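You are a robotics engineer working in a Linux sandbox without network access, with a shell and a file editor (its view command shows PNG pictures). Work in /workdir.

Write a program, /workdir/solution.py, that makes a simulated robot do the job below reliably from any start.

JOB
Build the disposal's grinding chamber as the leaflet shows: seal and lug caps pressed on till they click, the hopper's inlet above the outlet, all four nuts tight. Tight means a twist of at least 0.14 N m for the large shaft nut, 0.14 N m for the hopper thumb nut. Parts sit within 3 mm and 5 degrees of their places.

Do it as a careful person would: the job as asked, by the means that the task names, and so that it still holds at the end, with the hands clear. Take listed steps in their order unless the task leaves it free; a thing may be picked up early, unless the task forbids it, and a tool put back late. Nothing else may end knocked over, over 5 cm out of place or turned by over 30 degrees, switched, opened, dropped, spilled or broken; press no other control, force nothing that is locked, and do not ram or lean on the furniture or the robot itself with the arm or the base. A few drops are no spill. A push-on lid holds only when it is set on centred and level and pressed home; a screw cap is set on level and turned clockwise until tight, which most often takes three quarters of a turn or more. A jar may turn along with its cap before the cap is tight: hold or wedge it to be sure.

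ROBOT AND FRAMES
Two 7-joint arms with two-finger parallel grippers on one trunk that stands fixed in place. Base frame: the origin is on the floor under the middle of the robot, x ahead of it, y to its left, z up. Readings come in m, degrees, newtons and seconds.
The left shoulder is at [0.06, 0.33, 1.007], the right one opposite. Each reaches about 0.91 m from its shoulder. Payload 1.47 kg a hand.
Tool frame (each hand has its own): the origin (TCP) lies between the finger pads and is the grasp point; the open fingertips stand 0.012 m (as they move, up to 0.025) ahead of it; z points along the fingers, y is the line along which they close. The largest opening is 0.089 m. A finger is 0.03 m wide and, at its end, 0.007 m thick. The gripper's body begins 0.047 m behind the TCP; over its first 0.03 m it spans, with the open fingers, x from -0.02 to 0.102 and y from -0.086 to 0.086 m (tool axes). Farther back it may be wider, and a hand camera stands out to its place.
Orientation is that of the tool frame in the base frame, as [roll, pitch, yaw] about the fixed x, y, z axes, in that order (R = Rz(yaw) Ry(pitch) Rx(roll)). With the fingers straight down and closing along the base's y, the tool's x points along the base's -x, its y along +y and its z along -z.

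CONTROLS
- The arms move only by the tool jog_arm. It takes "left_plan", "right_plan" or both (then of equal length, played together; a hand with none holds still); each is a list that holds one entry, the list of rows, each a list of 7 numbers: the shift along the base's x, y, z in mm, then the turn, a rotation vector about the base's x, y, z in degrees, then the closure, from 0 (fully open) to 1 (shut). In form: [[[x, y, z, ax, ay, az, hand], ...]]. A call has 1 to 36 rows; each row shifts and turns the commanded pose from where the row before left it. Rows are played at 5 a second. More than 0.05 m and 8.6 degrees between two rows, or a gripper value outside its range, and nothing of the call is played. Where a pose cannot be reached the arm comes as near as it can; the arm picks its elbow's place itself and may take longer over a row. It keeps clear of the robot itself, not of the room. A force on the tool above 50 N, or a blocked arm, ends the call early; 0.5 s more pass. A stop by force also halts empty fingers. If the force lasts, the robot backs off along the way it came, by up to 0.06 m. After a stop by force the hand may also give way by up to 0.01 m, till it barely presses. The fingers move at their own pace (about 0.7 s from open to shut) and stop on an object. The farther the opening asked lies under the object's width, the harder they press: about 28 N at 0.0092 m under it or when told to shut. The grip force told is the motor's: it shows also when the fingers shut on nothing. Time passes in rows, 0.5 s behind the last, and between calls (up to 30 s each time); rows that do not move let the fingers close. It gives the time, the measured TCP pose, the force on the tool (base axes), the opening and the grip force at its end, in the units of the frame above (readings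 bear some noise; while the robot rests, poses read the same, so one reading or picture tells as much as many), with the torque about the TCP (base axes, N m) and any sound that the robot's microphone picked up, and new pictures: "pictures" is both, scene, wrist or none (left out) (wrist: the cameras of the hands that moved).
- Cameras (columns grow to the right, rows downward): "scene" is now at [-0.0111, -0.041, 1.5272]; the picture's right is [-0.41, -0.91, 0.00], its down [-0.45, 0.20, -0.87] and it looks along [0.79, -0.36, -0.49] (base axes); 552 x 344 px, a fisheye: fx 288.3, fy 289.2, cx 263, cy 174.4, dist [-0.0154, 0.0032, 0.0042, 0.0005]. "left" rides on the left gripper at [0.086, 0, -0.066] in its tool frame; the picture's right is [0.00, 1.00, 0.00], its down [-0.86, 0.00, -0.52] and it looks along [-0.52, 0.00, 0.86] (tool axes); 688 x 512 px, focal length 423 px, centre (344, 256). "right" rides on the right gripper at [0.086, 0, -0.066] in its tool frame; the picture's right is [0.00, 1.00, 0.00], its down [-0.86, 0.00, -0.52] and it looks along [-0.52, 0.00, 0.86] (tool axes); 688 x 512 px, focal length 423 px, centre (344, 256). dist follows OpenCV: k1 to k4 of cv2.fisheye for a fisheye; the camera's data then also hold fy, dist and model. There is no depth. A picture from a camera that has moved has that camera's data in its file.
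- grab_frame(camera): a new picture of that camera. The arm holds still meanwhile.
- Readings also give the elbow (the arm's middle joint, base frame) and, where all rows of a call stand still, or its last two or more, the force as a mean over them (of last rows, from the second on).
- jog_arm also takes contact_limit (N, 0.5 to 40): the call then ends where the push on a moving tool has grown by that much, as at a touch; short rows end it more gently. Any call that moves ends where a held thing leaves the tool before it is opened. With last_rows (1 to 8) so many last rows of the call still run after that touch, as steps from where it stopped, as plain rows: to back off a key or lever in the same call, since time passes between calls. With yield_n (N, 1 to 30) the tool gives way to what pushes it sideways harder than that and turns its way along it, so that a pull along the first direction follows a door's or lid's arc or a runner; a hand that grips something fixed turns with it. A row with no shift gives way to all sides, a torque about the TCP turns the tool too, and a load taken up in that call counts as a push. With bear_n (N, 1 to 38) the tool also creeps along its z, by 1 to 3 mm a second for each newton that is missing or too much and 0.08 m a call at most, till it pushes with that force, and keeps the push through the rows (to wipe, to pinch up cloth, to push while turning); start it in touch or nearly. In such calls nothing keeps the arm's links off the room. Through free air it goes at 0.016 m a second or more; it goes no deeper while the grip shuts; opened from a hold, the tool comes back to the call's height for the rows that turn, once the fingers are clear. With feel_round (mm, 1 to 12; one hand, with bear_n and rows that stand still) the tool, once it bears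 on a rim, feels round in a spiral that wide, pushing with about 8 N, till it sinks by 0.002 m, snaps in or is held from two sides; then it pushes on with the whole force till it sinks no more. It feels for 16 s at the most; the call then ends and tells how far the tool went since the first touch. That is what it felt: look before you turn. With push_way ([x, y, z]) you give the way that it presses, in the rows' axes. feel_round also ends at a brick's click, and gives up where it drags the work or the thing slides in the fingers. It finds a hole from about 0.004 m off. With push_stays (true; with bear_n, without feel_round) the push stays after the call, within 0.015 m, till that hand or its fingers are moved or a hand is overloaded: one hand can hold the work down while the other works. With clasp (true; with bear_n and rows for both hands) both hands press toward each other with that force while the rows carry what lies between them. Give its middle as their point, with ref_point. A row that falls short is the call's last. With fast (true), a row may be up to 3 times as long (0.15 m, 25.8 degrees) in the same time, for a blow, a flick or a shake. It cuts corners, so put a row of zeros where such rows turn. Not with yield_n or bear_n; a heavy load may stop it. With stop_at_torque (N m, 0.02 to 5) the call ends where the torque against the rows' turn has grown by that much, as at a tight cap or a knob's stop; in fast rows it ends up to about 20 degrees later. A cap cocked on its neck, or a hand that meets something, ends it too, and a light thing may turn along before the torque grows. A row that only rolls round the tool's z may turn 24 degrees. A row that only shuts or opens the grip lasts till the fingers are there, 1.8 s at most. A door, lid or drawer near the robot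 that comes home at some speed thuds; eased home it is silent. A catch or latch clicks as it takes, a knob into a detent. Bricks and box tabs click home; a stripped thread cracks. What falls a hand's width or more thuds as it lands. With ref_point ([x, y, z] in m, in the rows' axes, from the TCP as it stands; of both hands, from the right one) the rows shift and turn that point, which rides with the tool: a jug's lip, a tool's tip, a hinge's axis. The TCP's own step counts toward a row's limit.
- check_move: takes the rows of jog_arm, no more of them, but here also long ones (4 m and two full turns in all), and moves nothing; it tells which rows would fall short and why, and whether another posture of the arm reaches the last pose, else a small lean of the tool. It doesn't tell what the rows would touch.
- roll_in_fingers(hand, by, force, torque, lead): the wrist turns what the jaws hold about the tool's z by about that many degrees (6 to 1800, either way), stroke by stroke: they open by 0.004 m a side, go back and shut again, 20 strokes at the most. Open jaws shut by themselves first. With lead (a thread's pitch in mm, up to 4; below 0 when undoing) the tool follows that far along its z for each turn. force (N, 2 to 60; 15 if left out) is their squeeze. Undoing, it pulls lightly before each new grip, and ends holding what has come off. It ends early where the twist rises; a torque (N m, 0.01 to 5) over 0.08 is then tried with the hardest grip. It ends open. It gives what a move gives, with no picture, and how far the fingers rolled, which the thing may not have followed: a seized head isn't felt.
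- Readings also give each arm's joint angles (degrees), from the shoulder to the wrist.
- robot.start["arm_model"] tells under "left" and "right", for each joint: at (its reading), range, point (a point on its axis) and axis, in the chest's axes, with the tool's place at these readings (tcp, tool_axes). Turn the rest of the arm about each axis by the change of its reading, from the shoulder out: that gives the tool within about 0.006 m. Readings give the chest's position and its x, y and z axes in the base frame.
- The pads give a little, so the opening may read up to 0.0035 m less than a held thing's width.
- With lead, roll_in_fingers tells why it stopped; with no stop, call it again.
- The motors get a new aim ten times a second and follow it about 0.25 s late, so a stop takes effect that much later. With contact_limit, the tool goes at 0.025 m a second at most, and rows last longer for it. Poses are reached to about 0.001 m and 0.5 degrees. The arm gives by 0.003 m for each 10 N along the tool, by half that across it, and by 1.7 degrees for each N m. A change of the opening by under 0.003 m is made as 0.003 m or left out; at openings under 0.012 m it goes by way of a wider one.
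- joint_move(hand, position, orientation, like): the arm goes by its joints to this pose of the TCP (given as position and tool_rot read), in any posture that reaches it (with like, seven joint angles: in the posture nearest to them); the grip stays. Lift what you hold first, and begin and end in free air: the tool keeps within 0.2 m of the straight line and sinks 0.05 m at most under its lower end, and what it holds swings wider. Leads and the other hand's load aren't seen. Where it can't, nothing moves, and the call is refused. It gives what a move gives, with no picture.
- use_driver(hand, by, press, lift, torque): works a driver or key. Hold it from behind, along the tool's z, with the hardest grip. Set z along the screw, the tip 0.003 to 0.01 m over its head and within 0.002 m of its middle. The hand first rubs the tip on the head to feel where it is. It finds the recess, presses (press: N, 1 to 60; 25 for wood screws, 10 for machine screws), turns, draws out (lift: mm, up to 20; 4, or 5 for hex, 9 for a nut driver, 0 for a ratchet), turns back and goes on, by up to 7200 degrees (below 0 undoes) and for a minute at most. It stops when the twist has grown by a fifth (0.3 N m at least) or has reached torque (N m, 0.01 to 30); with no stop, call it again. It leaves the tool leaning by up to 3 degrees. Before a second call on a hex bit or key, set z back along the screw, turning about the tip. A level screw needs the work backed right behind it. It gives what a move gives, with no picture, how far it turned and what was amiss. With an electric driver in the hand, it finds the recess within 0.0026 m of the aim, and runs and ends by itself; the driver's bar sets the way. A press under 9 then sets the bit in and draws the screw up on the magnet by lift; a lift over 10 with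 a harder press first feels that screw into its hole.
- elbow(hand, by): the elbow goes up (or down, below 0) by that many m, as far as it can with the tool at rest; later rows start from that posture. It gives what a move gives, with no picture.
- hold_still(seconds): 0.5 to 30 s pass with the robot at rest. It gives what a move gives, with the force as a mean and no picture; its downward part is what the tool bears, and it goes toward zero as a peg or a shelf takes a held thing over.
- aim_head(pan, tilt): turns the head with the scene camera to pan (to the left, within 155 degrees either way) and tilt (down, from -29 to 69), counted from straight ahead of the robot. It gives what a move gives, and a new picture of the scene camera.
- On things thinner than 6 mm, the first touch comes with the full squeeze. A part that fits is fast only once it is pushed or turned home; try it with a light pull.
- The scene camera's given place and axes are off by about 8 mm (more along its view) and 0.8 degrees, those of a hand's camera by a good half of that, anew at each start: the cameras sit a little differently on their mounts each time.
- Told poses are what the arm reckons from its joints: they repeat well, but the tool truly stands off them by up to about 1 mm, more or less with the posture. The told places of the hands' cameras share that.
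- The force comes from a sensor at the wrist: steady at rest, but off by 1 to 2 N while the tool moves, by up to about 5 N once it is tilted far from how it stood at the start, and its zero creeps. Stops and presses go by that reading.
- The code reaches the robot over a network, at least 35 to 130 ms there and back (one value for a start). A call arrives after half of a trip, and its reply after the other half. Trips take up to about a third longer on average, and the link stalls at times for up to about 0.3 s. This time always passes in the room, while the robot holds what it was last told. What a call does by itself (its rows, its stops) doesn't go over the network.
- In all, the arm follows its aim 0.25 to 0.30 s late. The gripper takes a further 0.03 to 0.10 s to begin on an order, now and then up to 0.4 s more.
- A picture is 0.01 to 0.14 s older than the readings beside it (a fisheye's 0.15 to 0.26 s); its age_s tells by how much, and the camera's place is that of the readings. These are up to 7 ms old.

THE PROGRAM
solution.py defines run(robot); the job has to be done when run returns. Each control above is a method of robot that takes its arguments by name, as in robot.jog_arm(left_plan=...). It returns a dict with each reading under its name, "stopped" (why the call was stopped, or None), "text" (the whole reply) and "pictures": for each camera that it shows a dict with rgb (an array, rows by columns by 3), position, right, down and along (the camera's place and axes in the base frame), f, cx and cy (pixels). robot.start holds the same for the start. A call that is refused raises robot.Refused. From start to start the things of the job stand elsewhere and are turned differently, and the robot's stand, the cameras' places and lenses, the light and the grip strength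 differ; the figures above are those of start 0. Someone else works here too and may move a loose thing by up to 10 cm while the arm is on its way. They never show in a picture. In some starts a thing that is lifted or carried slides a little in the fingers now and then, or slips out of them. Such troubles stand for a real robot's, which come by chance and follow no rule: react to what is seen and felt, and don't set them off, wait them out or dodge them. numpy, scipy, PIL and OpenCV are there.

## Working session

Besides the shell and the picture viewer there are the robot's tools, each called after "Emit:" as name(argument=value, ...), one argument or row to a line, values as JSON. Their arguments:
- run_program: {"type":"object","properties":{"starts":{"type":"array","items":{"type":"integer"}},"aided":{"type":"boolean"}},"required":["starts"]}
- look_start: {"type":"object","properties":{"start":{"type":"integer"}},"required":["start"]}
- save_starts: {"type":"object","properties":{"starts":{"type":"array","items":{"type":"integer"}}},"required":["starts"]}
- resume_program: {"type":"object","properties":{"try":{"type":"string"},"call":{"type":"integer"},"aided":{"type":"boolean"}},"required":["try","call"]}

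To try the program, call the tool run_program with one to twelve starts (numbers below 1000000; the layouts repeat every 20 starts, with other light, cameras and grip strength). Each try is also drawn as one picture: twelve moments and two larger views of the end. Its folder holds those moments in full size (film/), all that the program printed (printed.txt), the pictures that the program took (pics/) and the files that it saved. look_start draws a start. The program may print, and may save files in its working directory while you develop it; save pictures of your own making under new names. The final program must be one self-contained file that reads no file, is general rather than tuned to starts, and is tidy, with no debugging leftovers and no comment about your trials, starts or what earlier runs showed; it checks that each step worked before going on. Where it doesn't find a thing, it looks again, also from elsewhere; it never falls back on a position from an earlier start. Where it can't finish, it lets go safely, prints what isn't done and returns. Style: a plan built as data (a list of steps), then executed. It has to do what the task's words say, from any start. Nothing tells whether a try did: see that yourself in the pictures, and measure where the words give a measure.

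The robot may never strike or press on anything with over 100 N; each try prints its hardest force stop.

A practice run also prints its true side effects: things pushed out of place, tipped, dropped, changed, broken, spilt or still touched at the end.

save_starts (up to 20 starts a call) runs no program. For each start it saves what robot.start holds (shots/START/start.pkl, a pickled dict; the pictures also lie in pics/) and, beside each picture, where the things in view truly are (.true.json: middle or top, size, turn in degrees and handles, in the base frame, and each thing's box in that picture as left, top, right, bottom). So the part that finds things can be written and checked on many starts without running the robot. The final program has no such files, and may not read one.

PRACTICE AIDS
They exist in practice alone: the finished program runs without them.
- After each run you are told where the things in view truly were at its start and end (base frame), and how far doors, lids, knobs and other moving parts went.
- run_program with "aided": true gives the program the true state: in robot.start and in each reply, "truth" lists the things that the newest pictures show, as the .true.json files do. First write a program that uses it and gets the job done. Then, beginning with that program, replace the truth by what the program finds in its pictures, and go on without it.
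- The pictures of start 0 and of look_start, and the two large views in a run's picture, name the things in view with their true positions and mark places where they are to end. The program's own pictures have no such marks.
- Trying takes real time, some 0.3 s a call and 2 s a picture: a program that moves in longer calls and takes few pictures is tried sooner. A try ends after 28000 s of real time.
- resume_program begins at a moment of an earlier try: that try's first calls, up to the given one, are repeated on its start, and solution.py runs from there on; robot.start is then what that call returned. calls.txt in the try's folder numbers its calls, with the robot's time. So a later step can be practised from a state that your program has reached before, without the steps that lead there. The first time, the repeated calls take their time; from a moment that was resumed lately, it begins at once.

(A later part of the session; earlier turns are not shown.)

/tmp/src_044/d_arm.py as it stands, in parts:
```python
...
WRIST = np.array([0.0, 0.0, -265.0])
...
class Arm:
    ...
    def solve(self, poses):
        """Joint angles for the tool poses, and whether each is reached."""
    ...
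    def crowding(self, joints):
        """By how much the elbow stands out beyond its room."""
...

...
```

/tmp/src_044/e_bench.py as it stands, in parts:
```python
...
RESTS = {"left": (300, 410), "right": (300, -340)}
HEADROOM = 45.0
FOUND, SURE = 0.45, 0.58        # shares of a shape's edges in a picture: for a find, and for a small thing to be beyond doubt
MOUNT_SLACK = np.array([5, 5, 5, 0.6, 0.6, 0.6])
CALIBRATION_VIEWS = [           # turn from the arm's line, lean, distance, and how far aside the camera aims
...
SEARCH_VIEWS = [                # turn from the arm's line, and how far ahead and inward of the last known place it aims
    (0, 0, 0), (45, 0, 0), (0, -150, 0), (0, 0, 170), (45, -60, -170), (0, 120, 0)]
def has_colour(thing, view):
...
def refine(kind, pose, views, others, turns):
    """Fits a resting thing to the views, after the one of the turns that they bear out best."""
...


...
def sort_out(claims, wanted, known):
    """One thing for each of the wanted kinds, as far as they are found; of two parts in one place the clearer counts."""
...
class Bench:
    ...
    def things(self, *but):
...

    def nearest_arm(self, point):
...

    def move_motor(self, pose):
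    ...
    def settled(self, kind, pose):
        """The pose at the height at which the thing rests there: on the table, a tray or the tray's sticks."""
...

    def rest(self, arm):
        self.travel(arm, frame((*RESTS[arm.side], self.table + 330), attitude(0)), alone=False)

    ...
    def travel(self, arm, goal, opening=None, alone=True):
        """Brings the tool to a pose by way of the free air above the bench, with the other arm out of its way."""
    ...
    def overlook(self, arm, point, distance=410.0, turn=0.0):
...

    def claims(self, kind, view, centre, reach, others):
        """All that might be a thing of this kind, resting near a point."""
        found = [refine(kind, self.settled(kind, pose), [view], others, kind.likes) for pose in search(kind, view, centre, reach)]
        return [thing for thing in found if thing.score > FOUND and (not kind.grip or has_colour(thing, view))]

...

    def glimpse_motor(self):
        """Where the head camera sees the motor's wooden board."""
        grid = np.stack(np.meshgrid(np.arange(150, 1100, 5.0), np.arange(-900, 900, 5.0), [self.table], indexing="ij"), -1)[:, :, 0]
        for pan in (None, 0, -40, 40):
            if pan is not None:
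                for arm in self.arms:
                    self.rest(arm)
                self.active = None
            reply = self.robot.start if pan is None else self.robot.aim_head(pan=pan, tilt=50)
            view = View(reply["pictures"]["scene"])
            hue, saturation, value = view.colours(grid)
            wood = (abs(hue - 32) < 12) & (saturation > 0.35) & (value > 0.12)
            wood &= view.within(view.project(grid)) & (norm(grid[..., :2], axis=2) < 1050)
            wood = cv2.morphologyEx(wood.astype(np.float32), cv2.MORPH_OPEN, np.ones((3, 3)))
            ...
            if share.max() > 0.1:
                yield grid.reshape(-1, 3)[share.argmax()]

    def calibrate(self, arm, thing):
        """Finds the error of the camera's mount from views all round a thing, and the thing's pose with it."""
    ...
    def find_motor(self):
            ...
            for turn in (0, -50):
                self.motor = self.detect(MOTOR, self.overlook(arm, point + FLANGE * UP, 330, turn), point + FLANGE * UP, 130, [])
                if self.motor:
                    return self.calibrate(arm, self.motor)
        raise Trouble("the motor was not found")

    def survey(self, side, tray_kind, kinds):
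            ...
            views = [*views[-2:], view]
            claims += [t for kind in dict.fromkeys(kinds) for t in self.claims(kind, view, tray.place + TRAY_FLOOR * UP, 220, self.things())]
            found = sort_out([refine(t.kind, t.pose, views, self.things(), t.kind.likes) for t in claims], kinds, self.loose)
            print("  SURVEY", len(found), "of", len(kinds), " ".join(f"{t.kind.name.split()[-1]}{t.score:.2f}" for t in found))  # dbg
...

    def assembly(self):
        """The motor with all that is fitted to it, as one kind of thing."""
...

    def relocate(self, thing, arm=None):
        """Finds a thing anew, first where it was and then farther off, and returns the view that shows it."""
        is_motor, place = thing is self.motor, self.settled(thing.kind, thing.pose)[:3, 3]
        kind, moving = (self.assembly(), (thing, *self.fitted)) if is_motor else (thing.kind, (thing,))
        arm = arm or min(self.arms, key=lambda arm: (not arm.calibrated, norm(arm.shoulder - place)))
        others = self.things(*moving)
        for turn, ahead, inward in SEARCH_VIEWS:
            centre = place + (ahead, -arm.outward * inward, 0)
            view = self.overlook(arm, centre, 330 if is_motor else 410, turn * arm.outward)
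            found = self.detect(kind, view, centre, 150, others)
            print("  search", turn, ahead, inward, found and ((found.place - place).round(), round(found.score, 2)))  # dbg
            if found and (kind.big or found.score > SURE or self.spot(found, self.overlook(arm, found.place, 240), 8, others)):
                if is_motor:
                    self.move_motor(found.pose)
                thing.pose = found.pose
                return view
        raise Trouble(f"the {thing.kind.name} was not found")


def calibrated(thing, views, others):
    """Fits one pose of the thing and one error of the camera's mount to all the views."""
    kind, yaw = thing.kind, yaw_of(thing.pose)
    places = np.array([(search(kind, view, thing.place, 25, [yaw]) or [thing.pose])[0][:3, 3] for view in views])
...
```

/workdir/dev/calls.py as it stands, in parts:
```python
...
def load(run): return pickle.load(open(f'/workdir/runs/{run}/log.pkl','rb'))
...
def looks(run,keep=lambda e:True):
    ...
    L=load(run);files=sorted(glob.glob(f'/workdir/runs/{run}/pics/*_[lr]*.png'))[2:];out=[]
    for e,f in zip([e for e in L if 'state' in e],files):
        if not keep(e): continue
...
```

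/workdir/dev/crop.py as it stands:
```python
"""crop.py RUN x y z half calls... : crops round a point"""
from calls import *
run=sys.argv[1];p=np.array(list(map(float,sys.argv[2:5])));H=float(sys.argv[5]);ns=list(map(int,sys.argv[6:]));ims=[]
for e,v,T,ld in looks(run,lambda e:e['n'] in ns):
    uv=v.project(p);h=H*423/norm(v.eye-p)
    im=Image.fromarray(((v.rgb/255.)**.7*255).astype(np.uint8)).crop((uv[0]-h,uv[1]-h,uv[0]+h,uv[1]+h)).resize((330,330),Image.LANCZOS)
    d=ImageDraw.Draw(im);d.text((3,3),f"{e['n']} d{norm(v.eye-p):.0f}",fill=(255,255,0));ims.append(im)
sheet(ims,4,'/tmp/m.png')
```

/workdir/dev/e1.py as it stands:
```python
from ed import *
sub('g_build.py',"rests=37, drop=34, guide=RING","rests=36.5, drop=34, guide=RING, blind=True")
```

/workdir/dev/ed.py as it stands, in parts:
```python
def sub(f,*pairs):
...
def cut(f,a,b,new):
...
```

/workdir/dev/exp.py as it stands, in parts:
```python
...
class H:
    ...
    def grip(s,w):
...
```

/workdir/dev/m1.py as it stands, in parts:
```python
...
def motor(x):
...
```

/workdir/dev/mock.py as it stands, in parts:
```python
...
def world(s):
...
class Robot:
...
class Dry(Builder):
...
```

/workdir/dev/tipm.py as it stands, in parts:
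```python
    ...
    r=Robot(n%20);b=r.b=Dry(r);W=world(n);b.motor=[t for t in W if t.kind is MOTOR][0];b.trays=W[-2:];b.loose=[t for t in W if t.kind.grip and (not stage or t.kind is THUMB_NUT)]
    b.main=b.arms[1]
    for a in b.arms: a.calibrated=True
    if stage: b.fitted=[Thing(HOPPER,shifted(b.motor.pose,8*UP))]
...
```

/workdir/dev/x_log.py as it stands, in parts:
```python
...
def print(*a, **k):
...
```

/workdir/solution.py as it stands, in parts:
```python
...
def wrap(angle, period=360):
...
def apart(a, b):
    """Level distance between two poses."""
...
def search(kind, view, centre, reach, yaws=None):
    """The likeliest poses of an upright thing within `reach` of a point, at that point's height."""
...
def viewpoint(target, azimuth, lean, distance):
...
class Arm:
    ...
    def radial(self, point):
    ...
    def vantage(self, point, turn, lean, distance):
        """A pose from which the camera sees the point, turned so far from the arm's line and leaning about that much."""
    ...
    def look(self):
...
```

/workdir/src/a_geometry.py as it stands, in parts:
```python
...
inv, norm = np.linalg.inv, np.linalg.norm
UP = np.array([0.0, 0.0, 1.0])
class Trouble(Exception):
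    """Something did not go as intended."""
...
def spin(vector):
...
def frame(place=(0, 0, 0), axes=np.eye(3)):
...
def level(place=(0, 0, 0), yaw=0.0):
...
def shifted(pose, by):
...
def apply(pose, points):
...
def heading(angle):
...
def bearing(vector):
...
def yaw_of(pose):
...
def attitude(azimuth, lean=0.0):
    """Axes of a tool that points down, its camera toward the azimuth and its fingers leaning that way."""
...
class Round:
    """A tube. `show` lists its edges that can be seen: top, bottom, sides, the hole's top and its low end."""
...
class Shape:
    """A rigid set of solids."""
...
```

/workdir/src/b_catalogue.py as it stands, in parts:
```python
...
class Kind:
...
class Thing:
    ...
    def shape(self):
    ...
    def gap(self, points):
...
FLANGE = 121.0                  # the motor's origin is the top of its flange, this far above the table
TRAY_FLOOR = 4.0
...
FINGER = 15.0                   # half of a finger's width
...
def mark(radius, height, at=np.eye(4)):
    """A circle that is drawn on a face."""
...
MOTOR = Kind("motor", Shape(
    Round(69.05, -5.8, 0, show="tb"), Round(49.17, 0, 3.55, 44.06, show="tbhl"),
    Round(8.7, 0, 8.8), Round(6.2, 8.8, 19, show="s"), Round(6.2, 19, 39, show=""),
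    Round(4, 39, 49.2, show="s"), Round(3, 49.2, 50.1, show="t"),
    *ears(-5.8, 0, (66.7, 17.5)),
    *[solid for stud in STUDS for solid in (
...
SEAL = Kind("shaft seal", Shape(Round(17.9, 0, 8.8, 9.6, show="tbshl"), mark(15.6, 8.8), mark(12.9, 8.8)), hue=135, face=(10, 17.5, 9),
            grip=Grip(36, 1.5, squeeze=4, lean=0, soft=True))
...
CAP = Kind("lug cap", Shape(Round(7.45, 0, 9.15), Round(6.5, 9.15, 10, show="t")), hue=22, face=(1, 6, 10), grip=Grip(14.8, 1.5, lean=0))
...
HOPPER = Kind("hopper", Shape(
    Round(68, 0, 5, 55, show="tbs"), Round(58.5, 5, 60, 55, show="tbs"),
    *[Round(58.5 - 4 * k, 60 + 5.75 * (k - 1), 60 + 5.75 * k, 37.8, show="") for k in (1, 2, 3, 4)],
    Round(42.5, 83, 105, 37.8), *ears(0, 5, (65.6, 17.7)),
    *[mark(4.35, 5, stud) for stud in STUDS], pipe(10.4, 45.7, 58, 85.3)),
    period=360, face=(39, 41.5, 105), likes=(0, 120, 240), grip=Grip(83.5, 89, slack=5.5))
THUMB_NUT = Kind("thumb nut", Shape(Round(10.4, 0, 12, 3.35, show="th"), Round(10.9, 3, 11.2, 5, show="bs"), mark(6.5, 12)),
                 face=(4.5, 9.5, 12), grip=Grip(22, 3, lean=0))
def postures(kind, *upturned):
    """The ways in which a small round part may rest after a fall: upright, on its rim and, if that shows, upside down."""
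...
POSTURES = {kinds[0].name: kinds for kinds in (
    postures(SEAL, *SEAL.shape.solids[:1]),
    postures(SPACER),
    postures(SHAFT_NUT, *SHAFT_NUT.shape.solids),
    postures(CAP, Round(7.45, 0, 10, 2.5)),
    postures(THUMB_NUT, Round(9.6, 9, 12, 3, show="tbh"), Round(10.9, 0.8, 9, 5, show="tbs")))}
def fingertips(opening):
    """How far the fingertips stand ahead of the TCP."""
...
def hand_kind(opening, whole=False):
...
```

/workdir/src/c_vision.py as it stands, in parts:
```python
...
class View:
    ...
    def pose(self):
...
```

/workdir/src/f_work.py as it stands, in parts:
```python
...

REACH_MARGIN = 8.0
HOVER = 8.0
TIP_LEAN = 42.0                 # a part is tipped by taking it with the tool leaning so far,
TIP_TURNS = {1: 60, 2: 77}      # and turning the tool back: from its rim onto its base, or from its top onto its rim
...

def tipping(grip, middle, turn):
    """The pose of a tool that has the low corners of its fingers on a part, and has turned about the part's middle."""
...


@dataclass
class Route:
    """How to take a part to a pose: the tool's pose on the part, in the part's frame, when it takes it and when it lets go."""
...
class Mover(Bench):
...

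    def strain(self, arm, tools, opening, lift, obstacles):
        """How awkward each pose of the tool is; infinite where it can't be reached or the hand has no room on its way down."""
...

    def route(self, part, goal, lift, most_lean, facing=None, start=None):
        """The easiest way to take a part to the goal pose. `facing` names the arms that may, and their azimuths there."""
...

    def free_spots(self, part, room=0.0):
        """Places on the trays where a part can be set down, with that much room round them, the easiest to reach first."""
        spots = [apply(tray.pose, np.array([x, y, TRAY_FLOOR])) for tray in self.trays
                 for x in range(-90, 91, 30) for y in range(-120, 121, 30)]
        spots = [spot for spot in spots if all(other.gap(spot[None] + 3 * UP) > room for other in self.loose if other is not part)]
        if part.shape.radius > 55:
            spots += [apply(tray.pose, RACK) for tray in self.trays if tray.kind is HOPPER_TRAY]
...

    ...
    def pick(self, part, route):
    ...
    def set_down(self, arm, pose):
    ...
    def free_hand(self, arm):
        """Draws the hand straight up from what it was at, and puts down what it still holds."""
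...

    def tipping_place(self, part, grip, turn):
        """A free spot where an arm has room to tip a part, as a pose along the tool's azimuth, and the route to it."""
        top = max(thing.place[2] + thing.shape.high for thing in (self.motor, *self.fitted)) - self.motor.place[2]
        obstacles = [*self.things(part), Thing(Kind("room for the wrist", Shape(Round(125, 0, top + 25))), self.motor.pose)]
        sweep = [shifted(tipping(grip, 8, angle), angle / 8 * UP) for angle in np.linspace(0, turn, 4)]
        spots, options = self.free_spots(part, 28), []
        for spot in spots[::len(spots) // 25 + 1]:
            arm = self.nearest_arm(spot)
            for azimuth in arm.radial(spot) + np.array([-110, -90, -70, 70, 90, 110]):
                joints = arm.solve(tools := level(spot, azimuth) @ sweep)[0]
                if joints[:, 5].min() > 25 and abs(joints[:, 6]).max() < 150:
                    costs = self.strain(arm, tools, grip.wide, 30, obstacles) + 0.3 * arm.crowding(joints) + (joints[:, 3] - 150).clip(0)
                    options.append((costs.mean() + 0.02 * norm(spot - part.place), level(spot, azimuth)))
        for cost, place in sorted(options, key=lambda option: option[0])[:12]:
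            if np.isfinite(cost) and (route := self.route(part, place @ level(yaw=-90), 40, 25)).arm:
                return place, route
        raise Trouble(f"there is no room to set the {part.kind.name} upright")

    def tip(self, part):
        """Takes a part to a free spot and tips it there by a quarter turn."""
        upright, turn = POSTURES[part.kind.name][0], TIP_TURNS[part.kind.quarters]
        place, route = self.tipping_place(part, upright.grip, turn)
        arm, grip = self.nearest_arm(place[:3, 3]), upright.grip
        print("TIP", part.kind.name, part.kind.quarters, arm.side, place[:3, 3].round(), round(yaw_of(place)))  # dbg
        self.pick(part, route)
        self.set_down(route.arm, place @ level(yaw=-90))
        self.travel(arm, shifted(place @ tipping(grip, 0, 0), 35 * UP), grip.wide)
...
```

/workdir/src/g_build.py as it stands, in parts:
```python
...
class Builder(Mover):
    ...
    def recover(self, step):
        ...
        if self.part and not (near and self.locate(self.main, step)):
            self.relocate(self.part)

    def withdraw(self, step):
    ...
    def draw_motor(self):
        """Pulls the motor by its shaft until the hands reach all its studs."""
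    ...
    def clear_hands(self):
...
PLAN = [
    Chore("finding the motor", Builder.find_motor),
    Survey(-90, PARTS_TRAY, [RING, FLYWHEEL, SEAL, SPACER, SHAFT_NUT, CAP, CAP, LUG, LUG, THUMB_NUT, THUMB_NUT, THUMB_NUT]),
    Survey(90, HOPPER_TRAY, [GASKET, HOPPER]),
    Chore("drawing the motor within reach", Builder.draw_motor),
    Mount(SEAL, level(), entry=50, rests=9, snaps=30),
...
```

View /tmp/m.png

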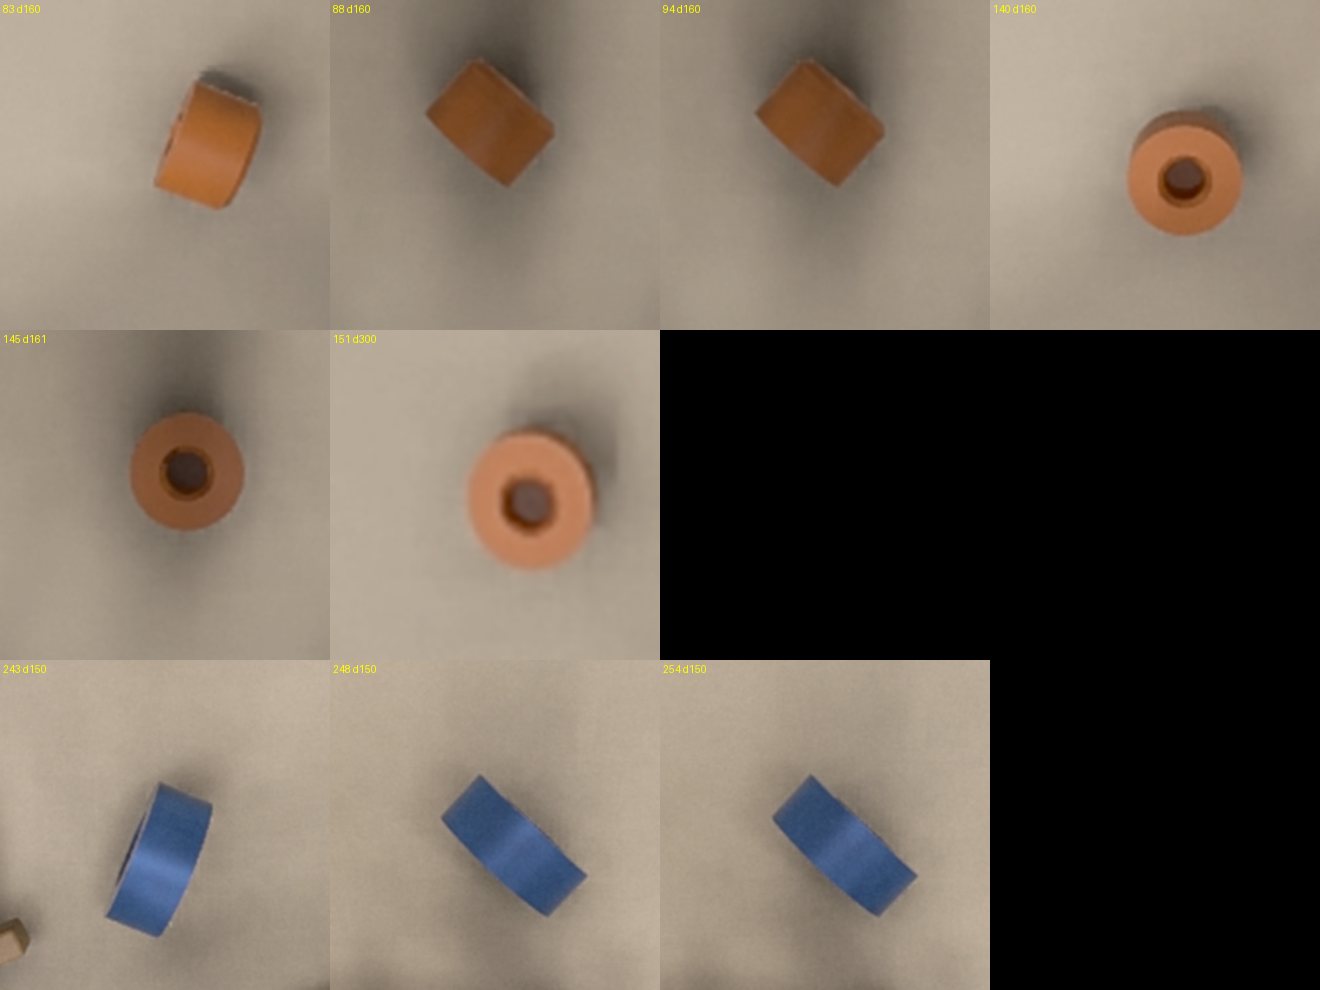

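```bash
cd /workdir/dev; python3 - <<'E'
from ed import *
cut('f_work.py','    def tipping_place(','    def tip(','''    def tipping_place(self, part, grip, turn):
        """A free spot where an arm can tip a part, as a pose along the tool's azimuth, and the route to it.

        The wrist swings wide, and has to keep off the motor, and over the parts tray rather than toward the wall cabinet.
        """
        top = max(thing.place[2] + thing.shape.high for thing in (self.motor, *self.fitted)) - self.motor.place[2]
        obstacles = [*self.things(part), Thing(Kind("room round the motor", Shape(Round(115, 0, 50), Round(90, 0, top + 20))), self.motor.pose)]
        right = heading(bearing(self.motor.place) - 90)
        limit = max(tray.place @ right for tray in self.trays) + 100
        sweep = [shifted(tipping(grip, 8, angle), angle / 8 * UP) for angle in np.linspace(0, turn, 4)]
        spots, options = self.free_spots(part, 28), []
        for spot in spots[::len(spots) // 40 + 1]:
            arm, places = self.nearest_arm(spot), [level(spot, azimuth) for azimuth in range(0, 360, 15)]
            tools = np.array([place @ sweep for place in places])
            joints = arm.solve(tools)[0].reshape(len(places), -1, 7)
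            wrists = tools[..., :3, :3] @ WRIST + tools[..., :3, 3]
            fine = (wrists @ right < limit) & (joints[..., 5] > 25) & (abs(joints[..., 3:]) < (150, 105, 150, 150)).all(-1)
            for i in np.flatnonzero(fine.all(1)):
                costs = self.strain(arm, tools[i], grip.wide, 30, obstacles) + 0.3 * arm.crowding(joints[i])
                options.append((costs.mean() + 0.02 * norm(spot - part.place), places[i]))
        for cost, place in sorted(options, key=lambda option: option[0])[:30]:
            if np.isfinite(cost) and (route := self.route(part, place @ level(yaw=-90), 40, 25)).arm:
                return place, route
        raise Trouble(f"there is no room to set the {part.kind.name} upright")

''')
sub('../dev/calls.py',"""    for e,f in zip([e for e in L if 'state' in e],files):""","""    E=[e for e in L if 'state' in e];files=sorted(glob.glob(f'/workdir/runs/{run}/pics/*_[lr]*.png'))[-len(E):]
    for e,f in zip(E,files):""")
E
sed -i 's/b.main=b.arms\[1\]/b.main=b.arms[1]\n    try: b.draw_motor()\n    except Exception: pass/; s/^    for a in b.arms: a.calibrated=True//' tipm.py; sed -i 's/^    b.main=b.arms\[1\]/    b.main=b.arms[1];b.arms[0].calibrated=b.arms[1].calibrated=True;keep=b.loose;b.loose=[t for t in W if t.kind.grip]/; s/^    except Exception: pass/    except Exception: pass\n    b.loose=keep/' tipm.py; export OMP_NUM_THREADS=1; (python3 tipm.py $(seq 0 9) > /tmp/a.txt & python3 tipm.py $(seq 10 15) 17 18 19 > /tmp/b.txt; wait; cat /tmp/a.txt /tmp/b.txt | sed 's/DRAW[^;]*; //')
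```

```text
0 left [561.  74.] 87 right [ 42.  41.   0.  97. -48.  63. 133.] [14. 42.  0. 95. 39. 61. 49.] 0.0 3.0
0 left [591. 134.] 50 right [ 29.  29.   0. 118. -79.  36. 128.] [10. 60.  0. 61. 22. 88. 34.] 0.0 5.7
1 left [587. 352.] -47 left [ -11.   24.    0.  127.   86.   34. -134.] [  8.  51.   0.  76. -20.  83. -29.] 0.0 2.0
1 right [ 526. -280.] -141 right [ 42.  52. -35.  86.   4.  84. 143.] [ 35.  19. -35. 140.  98.  33.  48.] 0.0 3.9
2 there is no room to set the shaft nut upright
2 left [620. 169.] 46 right [ 24.  30.   0. 117. -83.  33. 126.] [ 6. 68.  0. 45. 20. 96. 33.] 0.0 5.4
3 there is no room to set the shaft nut upright
3 left [635. 190.] 59 right [ 24.  35.   0. 109. -69.  42. 125.] [ 2. 62.  0. 56. 25. 87. 40.] 0.0 4.9
4 there is no room to set the shaft nut upright
4 left [625. 144.] -117 right [   5.   64.    0.   54.   31.   92. -137.] [ 29.  36.   0. 107. -56.  41. -62.] 0.0 4.9
5 there is no room to set the shaft nut upright
5 right [ 559. -332.] -150 right [ 29.  60. -35.  70.  10.  95. 146.] [ 32.  22. -35. 136. 105.  29.  54.] 0.0 6.0
6 there is no room to set the shaft nut upright
6 right [ 661. -354.] -58 right [ 38.  41. -35. 111. -43.  27. 110.] [  0.  71. -35.  46.  54. 100.  32.] 13.0 5.5
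7 there is no room to set the shaft nut upright
7 right [ 605. -356.] -147 right [ 19.  73. -35.  44.  11. 105. 145.] [ 27.  29. -35. 127.  99.  33.  60.] 0.0 7.0
8 there is no room to set the shaft nut upright
8 right [ 519. -265.] -143 right [ 44.  52. -35.  87.   5.  85. 144.] [ 37.  18. -35. 141. 100.  32.  48.] 0.0 4.1
9 there is no room to set the shaft nut upright
9 right [ 621. -349.] -133 right [ 25.  69. -35.  52.   5.  96. 135.] [ 23.  33. -35. 120.  87.  44.  57.] 0.0 5.6
10 there is no room to set the shaft nut upright
10 left [626. 165.] 61 right [ 28.  35.   0. 109. -66.  44. 126.] [ 5. 60.  0. 61. 26. 84. 41.] 0.0 4.5
11 there is no room to set the shaft nut upright
11 right [ 560. -340.] -149 right [ 28.  60. -35.  70.   9.  94. 146.] [ 30.  22. -35. 136. 104.  30.  54.] 0.0 7.7
12 there is no room to set the shaft nut upright
12 left [650. 238.] 54 right [ 18.  34.   0. 110. -73.  39. 124.] [-2. 68.  0. 45. 23. 93. 39.] 0.0 5.3
13 there is no room to set the shaft nut upright
13 left [628. 197.] -47 right [   5.   31.    0.  116.   82.   33. -126.] [ 23.  68.   0.  45. -20.  96. -34.] 0.0 4.9
14 there is no room to set the shaft nut upright
14 left [599. 179.] 46 right [ 23.  28.   0. 121. -85.  33. 129.] [ 6. 60.  0. 59. 20. 90. 31.] 0.0 4.3
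15 there is no room to set the shaft nut upright
15 left [565. 144.] 50 right [ 30.  26.   0. 124. -82.  36. 132.] [10. 53.  0. 74. 22. 83. 31.] 0.0 7.6
17 there is no room to set the shaft nut upright
17 there is no room to set the thumb nut upright
18 there is no room to set the shaft nut upright
18 left [605. 139.] 49 right [ 28.  30.   0. 116. -79.  35. 127.] [ 9. 64.  0. 53. 21. 92. 34.] 0.0 5.6
19 left [545.  60.] -136 right [  19.   65.    0.   52.   22.  100. -150.] [ 35.  27.   0. 123. -77.  27. -60.] 0.0 3.2
19 right [ 530. -358.] -147 right [ 30.  54. -35.  83.   7.  88. 146.] [ 27.  18. -35. 141. 104.  30.  49.] 0.0 6.7
```

```bash
cd /workdir/dev; python3 - <<'E'
from ed import *
cut('f_work.py','    def tipping_place(',None,'''    def leaning_places(self, arm, part, tool, grip):
        """Level poses on free spots, the easiest first, in whose frame the arm can bring the leaning tool to its pose."""
        top = max(thing.place[2] + thing.shape.high for thing in (self.motor, *self.fitted)) - self.motor.place[2]
        motor = Thing(Kind("room round the motor", Shape(Round(115, 0, 50), Round(90, 0, top + 20))), self.motor.pose)
        spots, options = self.free_spots(part, grip.width / 2 + 12), []
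        for spot in spots[::len(spots) // 60 + 1]:
            places = np.array([level(spot, azimuth) for azimuth in range(0, 360, 15)])
            joints, fine = arm.solve(places @ tool)
            fine &= (joints[:, 5] > 25) & (abs(joints[:, 3:]) < (150, 90, 150, 140)).all(1)
            if fine.any():
                costs = self.strain(arm, places[fine] @ tool, grip.wide, 40, [*self.things(part), motor]) + 0.3 * arm.crowding(joints[fine])
                options += [(cost + 0.01 * norm(spot - part.place), place) for cost, place in zip(costs, places[fine]) if cost < 10]
        return [place for _, place in sorted(options, key=lambda option: option[0])]

    def tip(self, part):
        """Takes a part to a free spot, takes it again there with the tool leaning, and sets it down leaning the other way."""
        arm, grip = self.nearest_arm(part.place), POSTURES[part.kind.name][0].grip
        axes, middle = attitude(0, TIP_LEAN), part.shape.high / 2 * UP
        take = level(yaw=90) @ frame((-3, 0, 1.5) - axes @ (-FINGER, 0, fingertips(grip.width)), axes)
        tipped = frame(middle, spin([-TIP_TURNS[part.kind.quarters], 0, 0])) @ frame(-middle)
        tipped = shifted(tipped, (1 - apply(tipped @ take, hand_kind(round(grip.width)).shape.skin)[:, 2].min()) * UP)
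        stages, ends = (self.leaning_places(arm, part, tool, grip) for tool in (take, tipped @ take))
        stage, route = next(((stage, route) for stage in stages[:20] if (route := self.route(part, stage, 40, 25)).arm), (None, None))
        if not (route and ends):
            raise Trouble(f"there is no room to set the {part.kind.name} upright")
        print("TIP", part.kind.name, part.kind.quarters, arm.side, stage[:3, 3].round(), round(yaw_of(stage)), ends[0][:3, 3].round(), round(yaw_of(ends[0])), len(stages), len(ends))  # dbg
        self.pick(part, route)
        self.set_down(route.arm, stage)
        part.kind = replace(part.kind, grip=grip)
        self.pick(part, Route(0, arm, take, take))
        self.set_down(arm, ends[0] @ tipped)
''')
cut('f_work.py','def tipping(','@dataclass\nclass Route','')
sub('f_work.py',"""                 for x in range(-90, 91, 30) for y in range(-120, 121, 30)]
        spots = [spot for spot in spots if all(other.gap(spot[None] + 3 * UP) > room for other in self.loose if other is not part)]
""","""                 for x in range(-90, 91, step) for y in range(-120, 121, step)]
        spots = [spot for spot in spots if all(other.gap(spot[None] + 3 * UP) > room for other in self.loose if other is not part)]
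""",'def free_spots(self, part, room=0.0):','def free_spots(self, part, room=0.0, step=30):','self.free_spots(part, grip.width / 2 + 12)','self.free_spots(part, grip.width / 2 + 12, 15)')
E
cat > tipm.py <<'E'
import sys
sys.argv,args=sys.argv[:1],sys.argv[1:]
exec(open('mock.py').read())
def q2(*a,**k):
    if str(a[0]).startswith(('TIP','   ')): P(*a,end=' ')
for n in map(int,args):
  for stage in (0,1):
    builtins.print=lambda *a,**k:None
    r=Robot(n%20);b=r.b=Dry(r);W=world(n);b.motor=[t for t in W if t.kind is MOTOR][0];b.trays=W[-2:];b.loose=[t for t in W if t.kind.grip];b.cur=PLAN[5]
    b.main=b.arms[1];b.arms[0].calibrated=b.arms[1].calibrated=True
    try: b.draw_motor()
    except Exception: pass
    builtins.print=q2;r.ey=0
    if stage: b.fitted=[Thing(HOPPER,shifted(b.motor.pose,8*UP))];b.loose=[t for t in b.loose if t.kind is THUMB_NUT]
    part=[t for t in b.loose if t.kind is (THUMB_NUT if stage else SEAL)][0];t=time.time();part.kind=POSTURES[part.kind.name][2-stage]
    P(n,end=' ')
    try: b.tip(part);P('elbow',round(r.ey),round(time.time()-t,1))
    except Trouble as e: P(n,e)
E
export OMP_NUM_THREADS=1; (python3 tipm.py $(seq 0 9) > /tmp/a.txt & python3 tipm.py $(seq 10 15) 17 18 19 > /tmp/b.txt; wait; cat /tmp/a.txt /tmp/b.txt )
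```

```text
0 TIP shaft seal 2 right [ 553. -338.  744.] -150 [ 555. -353.  744.] -75 42 48 elbow -518 4.9
0 TIP thumb nut 1 right [ 587. -485.  744.] 180 [ 587. -485.  744.] -105 85 338 elbow -521 7.5
1 TIP shaft seal 2 right [386. 194. 744.] -90 [ 286. -220.  744.] 0 47 56 elbow -494 5.1
1 TIP thumb nut 1 right [ 526. -400.  744.] 180 [ 346. -265.  744.] -75 96 309 elbow -524 7.0
2 TIP shaft seal 2 right [ 689. -390.  744.] -165 [ 689. -390.  744.] 0 26 31 elbow -493 4.4
2 TIP thumb nut 1 right [ 599. -399.  744.] 180 [ 568. -387.  744.] -90 76 333 elbow -520 6.7
3 TIP shaft seal 2 right [ 694. -444.  744.] -165 [ 694. -444.  744.] 0 29 31 elbow -498 3.6
3 TIP thumb nut 1 right [ 574. -433.  744.] 180 [ 574. -433.  744.] -90 54 323 elbow -520 6.0
4 TIP shaft seal 2 right [ 718. -454.  744.] -165 [ 718. -454.  744.] -15 27 31 elbow -501 4.2
4 TIP thumb nut 1 right [ 601. -424.  744.] 180 [ 601. -424.  744.] -90 56 272 elbow -504 6.5
5 TIP shaft seal 2 right [ 559. -332.  744.] -150 [ 560. -347.  744.] -75 41 45 elbow -515 5.0
5 TIP thumb nut 1 right [ 588. -495.  744.] 180 [ 588. -495.  744.] -105 112 350 elbow -528 7.5
6 TIP shaft seal 2 right [ 614. -318.  744.] -165 [ 614. -318.  744.] -45 46 59 elbow -506 5.2
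6 TIP thumb nut 1 right [ 637. -336.  744.] -165 [ 203. -645.  744.] -150 83 283 elbow -511 5.6
7 TIP shaft seal 2 right [ 695. -506.  744.] -165 [ 695. -506.  744.] 0 34 40 elbow -510 2.8
7 TIP thumb nut 1 right [ 575. -491.  744.] 180 [ 575. -491.  744.] -105 95 314 elbow -517 7.3
8 TIP shaft seal 2 right [405. 193. 744.] -90 [ 309. -239.  744.] 0 54 75 elbow -491 3.6
8 TIP thumb nut 1 right [ 537. -400.  744.] 180 [ 355. -298.  744.] -75 119 432 elbow -526 4.0
9 TIP shaft seal 2 right [ 732. -516.  744.] -165 [ 593. -367.  744.] -75 30 42 elbow -525 2.6
9 TIP thumb nut 1 right [ 671. -509.  744.] -165 [ 617. -440.  744.] -90 55 247 elbow -519 3.7
10 TIP shaft seal 2 right [ 677. -432.  744.] -165 [ 677. -432.  744.] 0 34 34 elbow -497 4.1
10 TIP thumb nut 1 right [ 572. -428.  744.] 180 [ 557. -413.  744.] -90 40 251 elbow -525 6.3
11 TIP shaft seal 2 right [ 563. -250.  744.] -135 [ 677. -434.  744.] 0 29 29 elbow -496 3.4
11 TIP thumb nut 1 right [ 572. -430.  744.] 180 [ 557. -415.  744.] -90 68 316 elbow -525 4.0
12 TIP shaft seal 2 right [ 715. -444.  744.] -165 [ 715. -444.  744.] 0 24 29 elbow -495 3.2
12 TIP thumb nut 1 right [ 595. -427.  744.] 180 [ 595. -427.  744.] -90 53 242 elbow -505 5.4
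13 TIP shaft seal 2 right [ 723. -382.  744.] -150 [ 723. -382.  744.] 0 17 27 elbow -479 3.5
13 TIP thumb nut 1 right [ 603. -371.  744.] -165 [ 603. -371.  744.] -90 52 293 elbow -499 6.3
14 TIP shaft seal 2 right [ 659. -389.  744.] -165 [ 659. -389.  744.] 0 27 28 elbow -496 3.8
14 TIP thumb nut 1 right [ 599. -375.  744.] -165 [ 539. -376.  744.] -90 61 338 elbow -525 5.8
15 TIP shaft seal 2 right [ 660. -429.  744.] -165 [ 660. -429.  744.] 0 36 35 elbow -500 4.4
15 TIP thumb nut 1 right [ 601. -411.  744.] 180 [ 541. -408.  744.] -90 60 320 elbow -527 4.6
17 TIP shaft seal 2 right [ 748. -424.  744.] -150 [ 733. -425.  744.] 0 16 19 elbow -509 2.8
17 TIP thumb nut 1 right [ 612. -416.  744.] 180 [ 612. -416.  744.] -90 47 294 elbow -507 3.7
18 TIP shaft seal 2 right [ 682. -489.  744.] -165 [ 682. -489.  744.] 0 32 38 elbow -512 2.5
18 TIP thumb nut 1 right [ 592. -491.  744.] 180 [ 562. -476.  744.] -105 85 358 elbow -525 4.3
19 TIP shaft seal 2 right [ 501. -327.  744.] -165 [ 615. -511.  744.] -60 38 41 elbow -514 2.9
19 TIP thumb nut 1 right [ 555. -494.  744.] 165 [ 495. -492.  744.] -105 105 388 elbow -530 4.3
```

```bash
cd /workdir/dev; python3 - <<'E'
from ed import *
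s=open('/workdir/src/f_work.py').read()
i=s.index('    def strain(');j=s.index('    def route(');strain=s[i:j]
open('/workdir/src/f_work.py','w').write((s[:i]+s[j:]).replace('REACH_MARGIN = 8.0\n',''))
sub('e_bench.py','    def rest(self, arm):',strain+'    def rest(self, arm):','HEADROOM = 45.0\n','HEADROOM = 45.0\nREACH_MARGIN = 8.0\n')
cut('e_bench.py','    def claims(','    def glimpse_motor(','''    def guesses(self, kind, view, centre, reach, others):
        """All that has the shape of a thing of this kind, resting near a point."""
        return [refine(kind, self.settled(kind, pose), [view], others, kind.likes) for pose in search(kind, view, centre, reach)]

    def claims(self, kinds, view, centre, reach, others):
        """All that has the shape and the colour of a thing of one of these kinds, resting near a point."""
        return [thing for kind in dict.fromkeys(kinds) for thing in self.guesses(kind, view, centre, reach, others)
                if thing.score > FOUND and (not kind.grip or has_colour(thing, view))]

    def detect(self, kinds, view, centre, reach, others):
        """The clearest things of these kinds near a point that are none of the others."""
        return sort_out(self.claims(kinds, view, centre, reach, others), kinds, others)

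    def spot(self, part, view, reach, others):
        """Updates the pose of a loose part from a close view, and tells whether it is still about where it was."""
        kind, yaw = part.kind, yaw_of(part.pose)
        poses = search(kind, view, part.place, reach, yaw + np.arange(-6, 7, 3) * bool(kind.period))
        for seen in sort_out([refine(kind, self.settled(kind, pose), [view], others, (0,)) for pose in poses], [kind], others):
            print("  spot", (seen.place - part.place).round(2), round(wrap(yaw_of(seen.pose) - yaw), 1), round(seen.score, 2))  # dbg
            if (kind.big or seen.score > SURE) and abs(wrap(yaw_of(seen.pose) - yaw)) < 15:
                part.pose = seen.pose
                return True
        return False

    def inspect(self, arm, find, kinds, others):
        """What a close look makes of a small part that was seen from afar, if it bears the find out."""
        options = np.array([(arm.radial(find.place) + turn, lean, distance)
                            for turn in range(-120, 121, 30) for lean in (0, 15, 30) for distance in (165, 260)])
        poses = [viewpoint(find.place, *option) for option in options]
        across = abs(np.cos(np.radians(options[:, 0] - yaw_of(find.pose)))) * (find.kind.quarters == 1)
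        costs = self.strain(arm, poses, arm.opening, 40, others) + options @ (0, 0.2, 0.2) + 8 * across
        if not np.isfinite(costs).any():
            return None
        self.travel(arm, poses[costs.argmin()])
        view = arm.look()
        seen = [thing for kind in kinds for thing in self.guesses(kind, view, find.place, 12, others)]
        print("  inspect", options[costs.argmin()].round(), [round(max([t.score for t in seen if t.kind is kind], default=0), 2) for kind in kinds])  # dbg
        return next((thing for thing in sort_out(seen, kinds, others) if thing.score > SURE), None)

''')
cut('e_bench.py','    def relocate(','\n\ndef calibrated','''    def relocate(self, thing, arm=None):
        """Finds a thing anew, first where it was and then farther off, and returns the view that shows it."""
        is_motor, place = thing is self.motor, self.settled(thing.kind, thing.pose)[:3, 3]
        kinds = [self.assembly()] if is_motor else POSTURES.get(thing.kind.name, [thing.kind])
        arm = arm or min(self.arms, key=lambda arm: (not arm.calibrated, norm(arm.shoulder - place)))
        others = self.things(thing, *(self.fitted if is_motor else ()))
        for turn, ahead, inward in SEARCH_VIEWS:
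            centre = place + (ahead, -arm.outward * inward, 0)
            view = self.overlook(arm, centre, 330 if is_motor else 410, turn * arm.outward)
            for find in self.detect(kinds * 2, view, centre, 150, others)[:3]:
                print("  search", turn, ahead, inward, find.kind.quarters, (find.place - place).round(), round(find.score, 2))  # dbg
                if find.kind.big or (find := self.inspect(arm, find, kinds, others)):
                    if is_motor:
                        self.move_motor(find.pose)
                    else:
                        thing.kind, thing.pose = find.kind, find.pose
                    return view
        raise Trouble(f"the {thing.kind.name} was not found")
''')
sub('e_bench.py',
"""                self.motor = self.detect(MOTOR, self.overlook(arm, point + FLANGE * UP, 330, turn), point + FLANGE * UP, 130, [])
                if self.motor:
                    return self.calibrate(arm, self.motor)
""","""                view = self.overlook(arm, point + FLANGE * UP, 330, turn)
                if found := self.detect([MOTOR], view, point + FLANGE * UP, 130, []):
                    self.motor = found[0]
                    return self.calibrate(arm, self.motor)
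""",
"""            claims += [t for kind in dict.fromkeys(kinds) for t in self.claims(kind, view, tray.place + TRAY_FLOOR * UP, 220, self.things())]
""","""            claims += self.claims(kinds, view, tray.place + TRAY_FLOOR * UP, 220, self.things())
""")
sub('f_work.py','''        self.set_down(arm, ends[0] @ tipped)
''','''        self.set_down(arm, ends[0] @ tipped)

    def retrieve(self, part):
        """Finds a loose part anew, and sets it upright if it has tumbled."""
        for _ in range(8):
            self.relocate(part)
            if not part.kind.quarters:
                return
            self.tip(part)
        raise Trouble(f"the {part.kind.name} could not be set upright")
''')
sub('g_build.py','            self.relocate(self.part)\n','            self.retrieve(self.part)\n')
sub('b_catalogue.py','postures(CAP, Round(7.45, 0, 10, 2.5)),','postures(CAP, Round(7.45, 0.85, 10, 3.4), mark(2.5, 9)),')
E
cat > x_tip.py <<'E'

def _views(b, part, arm, tag):
    for turn, lean, dist in ((0, 25, 410), (0, 0, 165), (-70, 0, 165), (60, 0, 165)):
        b.travel(arm, arm.vantage(part.place, turn, lean, dist), 40)
        arm.look()
        print('VIEW', tag, part.kind.name, b.robot.n, part.place.round(1))
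def _tiptest(b, name):
    part = min((t for t in b.loose if t.kind.name == name), key=lambda t: apart(t.pose, b.motor.pose)); P = POSTURES[name]
    part.kind = replace(P[0], quarters=2)
    try:
        b.tip(part)
        yaw = bearing(part.pose[:3, 2]) + 90      # the yaw of the lying kind with the true top
        b.relocate(part)
        print('FOUND', part.kind.quarters, round(wrap(yaw_of(part.pose) - yaw)), part.place.round(1))
        _views(b, part, b.active, 1)
        if part.kind.quarters == 1:
            part.pose = level(part.place, yaw + 180 + wrap(yaw_of(part.pose) - yaw, 180))
            b.tip(part)
            b.relocate(part)
            print('FOUND', part.kind.quarters, part.place.round(1))
            _views(b, part, b.active, 2)
    except Trouble as e:
        print('While', repr(e)); b.free_hand(b.active)
def _run2(robot):
    b = Builder(robot)
    for name in _TESTS: _tiptest(b, name)
    b.clear_hands()
_run = _run2
E
python3 res.py 044_start120 4; cat x_tip.py >> ../solution.py; echo "_TESTS=['thumb nut','shaft nut','shaft seal','lug cap']" >> ../solution.py
```

```text
call 104 (+ the earlier offset, if that try was resumed itself)
```

Emit:
resume_program(
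  try="044_start120",
  call=104,
  aided=true,
)

```text
start 120: the program ran to its end; ended at 736 s after 329 calls; force stops 0; side effects: none; picture: runs/047_start120/film.png
truly, at the start (base frame, m): compact disposal motor middle [0.667, -0.132, 0.825], turned -97.0 degrees; shaft spacer middle [0.564, -0.398, 0.749], turned -83.0 degrees; flywheel middle [0.791, -0.464, 0.754], turned -83.0 degrees; swivel lug middle [0.615, -0.339, 0.748], turned -83.0 degrees; swivel lug middle [0.622, -0.395, 0.748], turned -83.0 degrees; grind ring middle [0.773, -0.343, 0.762], turned -83.0 degrees; body gasket middle [0.591, 0.199, 0.756], turned -90.0 degrees; hopper middle [0.744, 0.146, 0.796], turned -90.0 degrees; shaft seal middle [0.557, -0.343, 0.748], turned -83.0 degrees; large shaft nut middle [0.57, -0.454, 0.75], turned -83.0 degrees; lug cap middle [0.628, -0.447, 0.749], turned -83.0 degrees; lug cap middle [0.635, -0.503, 0.749], turned -83.0 degrees; hopper thumb nut middle [0.577, -0.509, 0.75], turned -83.0 degrees; hopper thumb nut middle [0.679, -0.385, 0.75], turned -83.0 degrees; hopper thumb nut middle [0.686, -0.44, 0.75], turned -83.0 degrees; flywheel tray middle [0.684, -0.412, 0.745], turned -83.0 degrees
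truly, at the end (base frame, m): compact disposal motor middle [0.631, -0.131, 0.825], turned -97.0 degrees; flywheel middle [0.791, -0.464, 0.754], turned -83.0 degrees; grind ring middle [0.773, -0.343, 0.762], turned -83.0 degrees; body gasket middle [0.591, 0.199, 0.756], turned -90.0 degrees; hopper middle [0.744, 0.146, 0.796], turned -90.0 degrees; shaft seal middle [0.557, -0.338, 0.748], turned -158.0 degrees
While Trouble('joint_move was refused: it found no way there; nothing moved')
While Trouble('the shaft nut is no longer where it was')
While Trouble('joint_move was refused: it found no way there; nothing moved')
While Trouble('the lug cap has slid in the fingers')
```

```bash
cd /workdir/dev; cat ../runs/047_start120/out.txt | cut -c1-150; python3 - <<'E'
from calls import *
L=load('047_start120')
for i,e in enumerate(L):
    if 'reply' not in e: print(e['n'],e['args'],L[i-1]['reply']['right_joint angles'],L[i-1]['reply']['right_position'])
E
```

```text
TIP thumb nut 2 right [ 709. -487.  743.] -165 [ 665. -371.  743.] -30 32 21
PICK thumb nut right cost 0.1 lean 0 az -30 186.9
  spot [ 0.08 -0.25  0.32] 0.0 0.79
  spot [-0.1   0.41 -0.02] 0.0 0.94
  grip 22.0 28.1 [0.  0.3 0.2]
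  firm [0. 0. 0.] 0.0 0.87
  firm [-0.2 -0.  -0. ] 0.1 0.9
PICK thumb nut right cost 0 lean 42 az -75 224.3
  spot [ 1.   -1.14  0.29] -0.0 0.88
  spot [ 0.09  0.69 -0.05] -0.0 0.83
  grip 21.7 27.2 [0.1 1.2 0.1]
  firm [0. 0. 0.] 0.0 0.89
  firm [ 0.   0.2 -0. ] 0.5 0.87
While Trouble('joint_move was refused: it found no way there; nothing moved')
TIP shaft nut 2 right [ 569. -458.  743.] 180 [ 569. -458.  743.] -90 53 54
PICK shaft nut right cost 0.1 lean 0 az -30 265.2
  spot [-0.04  0.14  0.24] 0.0 0.88
  spot [ 0.2  -0.26  0.05] -0.0 0.87
  grip 26.0 27.6 [-0.2  0.3  0. ]
  firm [0. 0. 0.] 0.0 0.89
  firm [-0.2  0.2  0. ] 0.1 0.95
PICK shaft nut right cost 0 lean 42 az -90 306.4
  spot [ 0.54 -0.44  0.29] -0.0 0.67
  spot [-0.4   0.48  0.04] -0.0 0.91
  grip 25.3 28.0 [ 0.2  1.6 -0.1]
  firm [0. 0. 0.] 0.0 0.77
  firm [-0.1  0.3 -0.3] 1.7 0.78
  search 0 0 0 1 [11. -3. -0.] 0.81
  inspect [-14.   0. 165.] [0.51, 0.66, 0.51]
FOUND 1 180 [ 573.3 -461.6  743.5]
VIEW 1 shaft nut 113 [ 573.3 -461.6  743.5]
VIEW 1 shaft nut 118 [ 573.3 -461.6  743.5]
VIEW 1 shaft nut 124 [ 573.3 -461.6  743.5]
VIEW 1 shaft nut 130 [ 573.3 -461.6  743.5]
TIP shaft nut 1 right [ 569. -458.  743.] 180 [ 569. -458.  743.] -90 52 270
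PICK shaft nut right cost 3.4 lean 0 az 90 392.6
  spot [0.73 0.46 0.04] 0.9 0.76
  spot [-0.19  0.21 -0.13] -0.4 0.5
While Trouble('the shaft nut is no longer where it was')
TIP shaft seal 2 right [ 556. -339.  743.] -150 [ 667. -386.  743.] -30 39 36
PICK shaft seal right cost 1.2 lean 0 az 0 420.7
  spot [-0.03 -0.41  0.22] 0.0 0.98
  spot [0.1  0.13 0.21] 0.0 0.94
  grip 33.3 4.7 [-0.2 -0.1  0.3]
  firm [0. 0. 0.] 0.0 0.87
  firm [-0.1 -0.5  0. ] 0.1 0.89
PICK shaft seal right cost 0 lean 42 az -60 461.1
  spot [ 0.61 -0.21  0.29] -0.0 0.9
  spot [ 0.13  0.04 -0.05] 0.0 0.92
  grip 33.6 3.6 [0.  0.8 2.5]
  firm [0. 0. 0.] 0.0 0.87
  firm [ 0.3 -0.   0.2] 0.0 0.87
While Trouble('joint_move was refused: it found no way there; nothing moved')
TIP lug cap 2 right [ 629. -451.  743.] -165 [ 612. -438.  743.] -30 53 42
PICK lug cap right cost 0.3 lean 0 az -30 499.5
  spot [-0.07  0.02  0.33] -0.0 0.82
  spot [-0.    0.24 -0.11] 0.0 0.9
  grip 14.8 27.9 [-0.2  0.1  0.4]
  firm [0. 0. 0.] 0.0 0.87
  firm [ 0.  -0.1 -0. ] 0.1 0.95
PICK lug cap right cost 0 lean 42 az -75 540.2
  spot [ 0.59 -1.17  0.28] 0.0 0.82
  spot [ 0.21  0.59 -0.08] -0.0 0.85
  grip 14.8 27.9 [-0.2  1.2  0. ]
  firm [0. 0. 0.] 0.0 0.9
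  firm [ 0.2 -0.1  0.2] 0.1 0.98
  search 0 0 0 1 [ 2.  8. -0.] 0.98
  inspect [ 49.   0. 165.] [0.46, 0.79, 0.41]
FOUND 1 -3 [ 611.9 -433.9  743.5]
VIEW 1 lug cap 257 [ 611.9 -433.9  743.5]
VIEW 1 lug cap 263 [ 611.9 -433.9  743.5]
VIEW 1 lug cap 269 [ 611.9 -433.9  743.5]
VIEW 1 lug cap 275 [ 611.9 -433.9  743.5]
TIP lug cap 1 right [ 612. -438.  743.] 180 [ 612. -438.  743.] -90 33 159
PICK lug cap right cost 6.1 lean 0 az -33 638.6
  spot [-0.46 -0.1   0.04] 3.3 0.93
  spot [ 0.37 -0.14 -0.04] 2.2 0.89
  grip 10.4 27.8 [-0.1  0.1  0.3]
  firm [0. 0. 0.] 0.0 0.86
  firm [0.4 0.4 0. ] 0.0 0.89
PICK lug cap right cost 0 lean 42 az -90 682.0
  spot [ 0.01 -3.47  0.28] -2.5 0.97
  spot [-0.25  0.64 -0.05] -0.1 0.72
  grip 14.8 27.5 [-0.9  0.9  2.5]
  firm [0. 0. 0.] 0.0 0.6
  firm [ 0.8 -0.1  1.2] 4.0 0.76
While Trouble('the lug cap has slid in the fingers')
44 {'hand': 'right', 'position': [0.6650162342081687, -0.35180709770895274, 0.9847088855775955], 'orientation': [179.97989252202197, 34.44965434867062, 60.073167244882875], 'like': [21.19341289932099, 56.60147300397741, -35.0, 37.59451179163346, -2.1144255059716777, 107.66896329699462, -64.56111860912739]} [25.3, 33.2, -36.1, 86.1, -25.9, 54.0, 84.7] [0.7077, -0.4786, 0.9855]
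186 {'hand': 'right', 'position': [0.6678149125221481, -0.3649805791159125, 0.9873422134288782], 'orientation': [-179.97249136872492, 34.90996269708812, 59.92114486192291], 'like': [18.843300955163393, 58.582061999184994, -35.0, 33.39102441232958, -2.150970559535641, 109.38399632621508, -65.8047586116245]} [18.3, -3.7, -3.6, 126.6, -50.9, 56.3, 104.1] [0.5518, -0.3317, 0.9856]
```

```bash
cd /workdir/dev; python3 crop.py 047_start120 573.3 -461.6 756 22 113 118 124 130; cp /tmp/m.png /tmp/m1.png;  python3 crop.py 047_start120 611.9 -433.9 751 16 257 263 269 275;cp /tmp/m.png /tmp/m2.png; python3 crop.py 045_start120 626 -416 752 20 52 58 64 70;  python3 -c "
from PIL import Image
I=[Image.open('/tmp/%s.png'%n) for n in ('m1','m2','m')];M=Image.new('RGB',(I[0].width,330*3))
for k,a in enumerate(I): M.paste(a,(0,330*k))
M.save('/tmp/m.png')"
```

```text
(no output)
```

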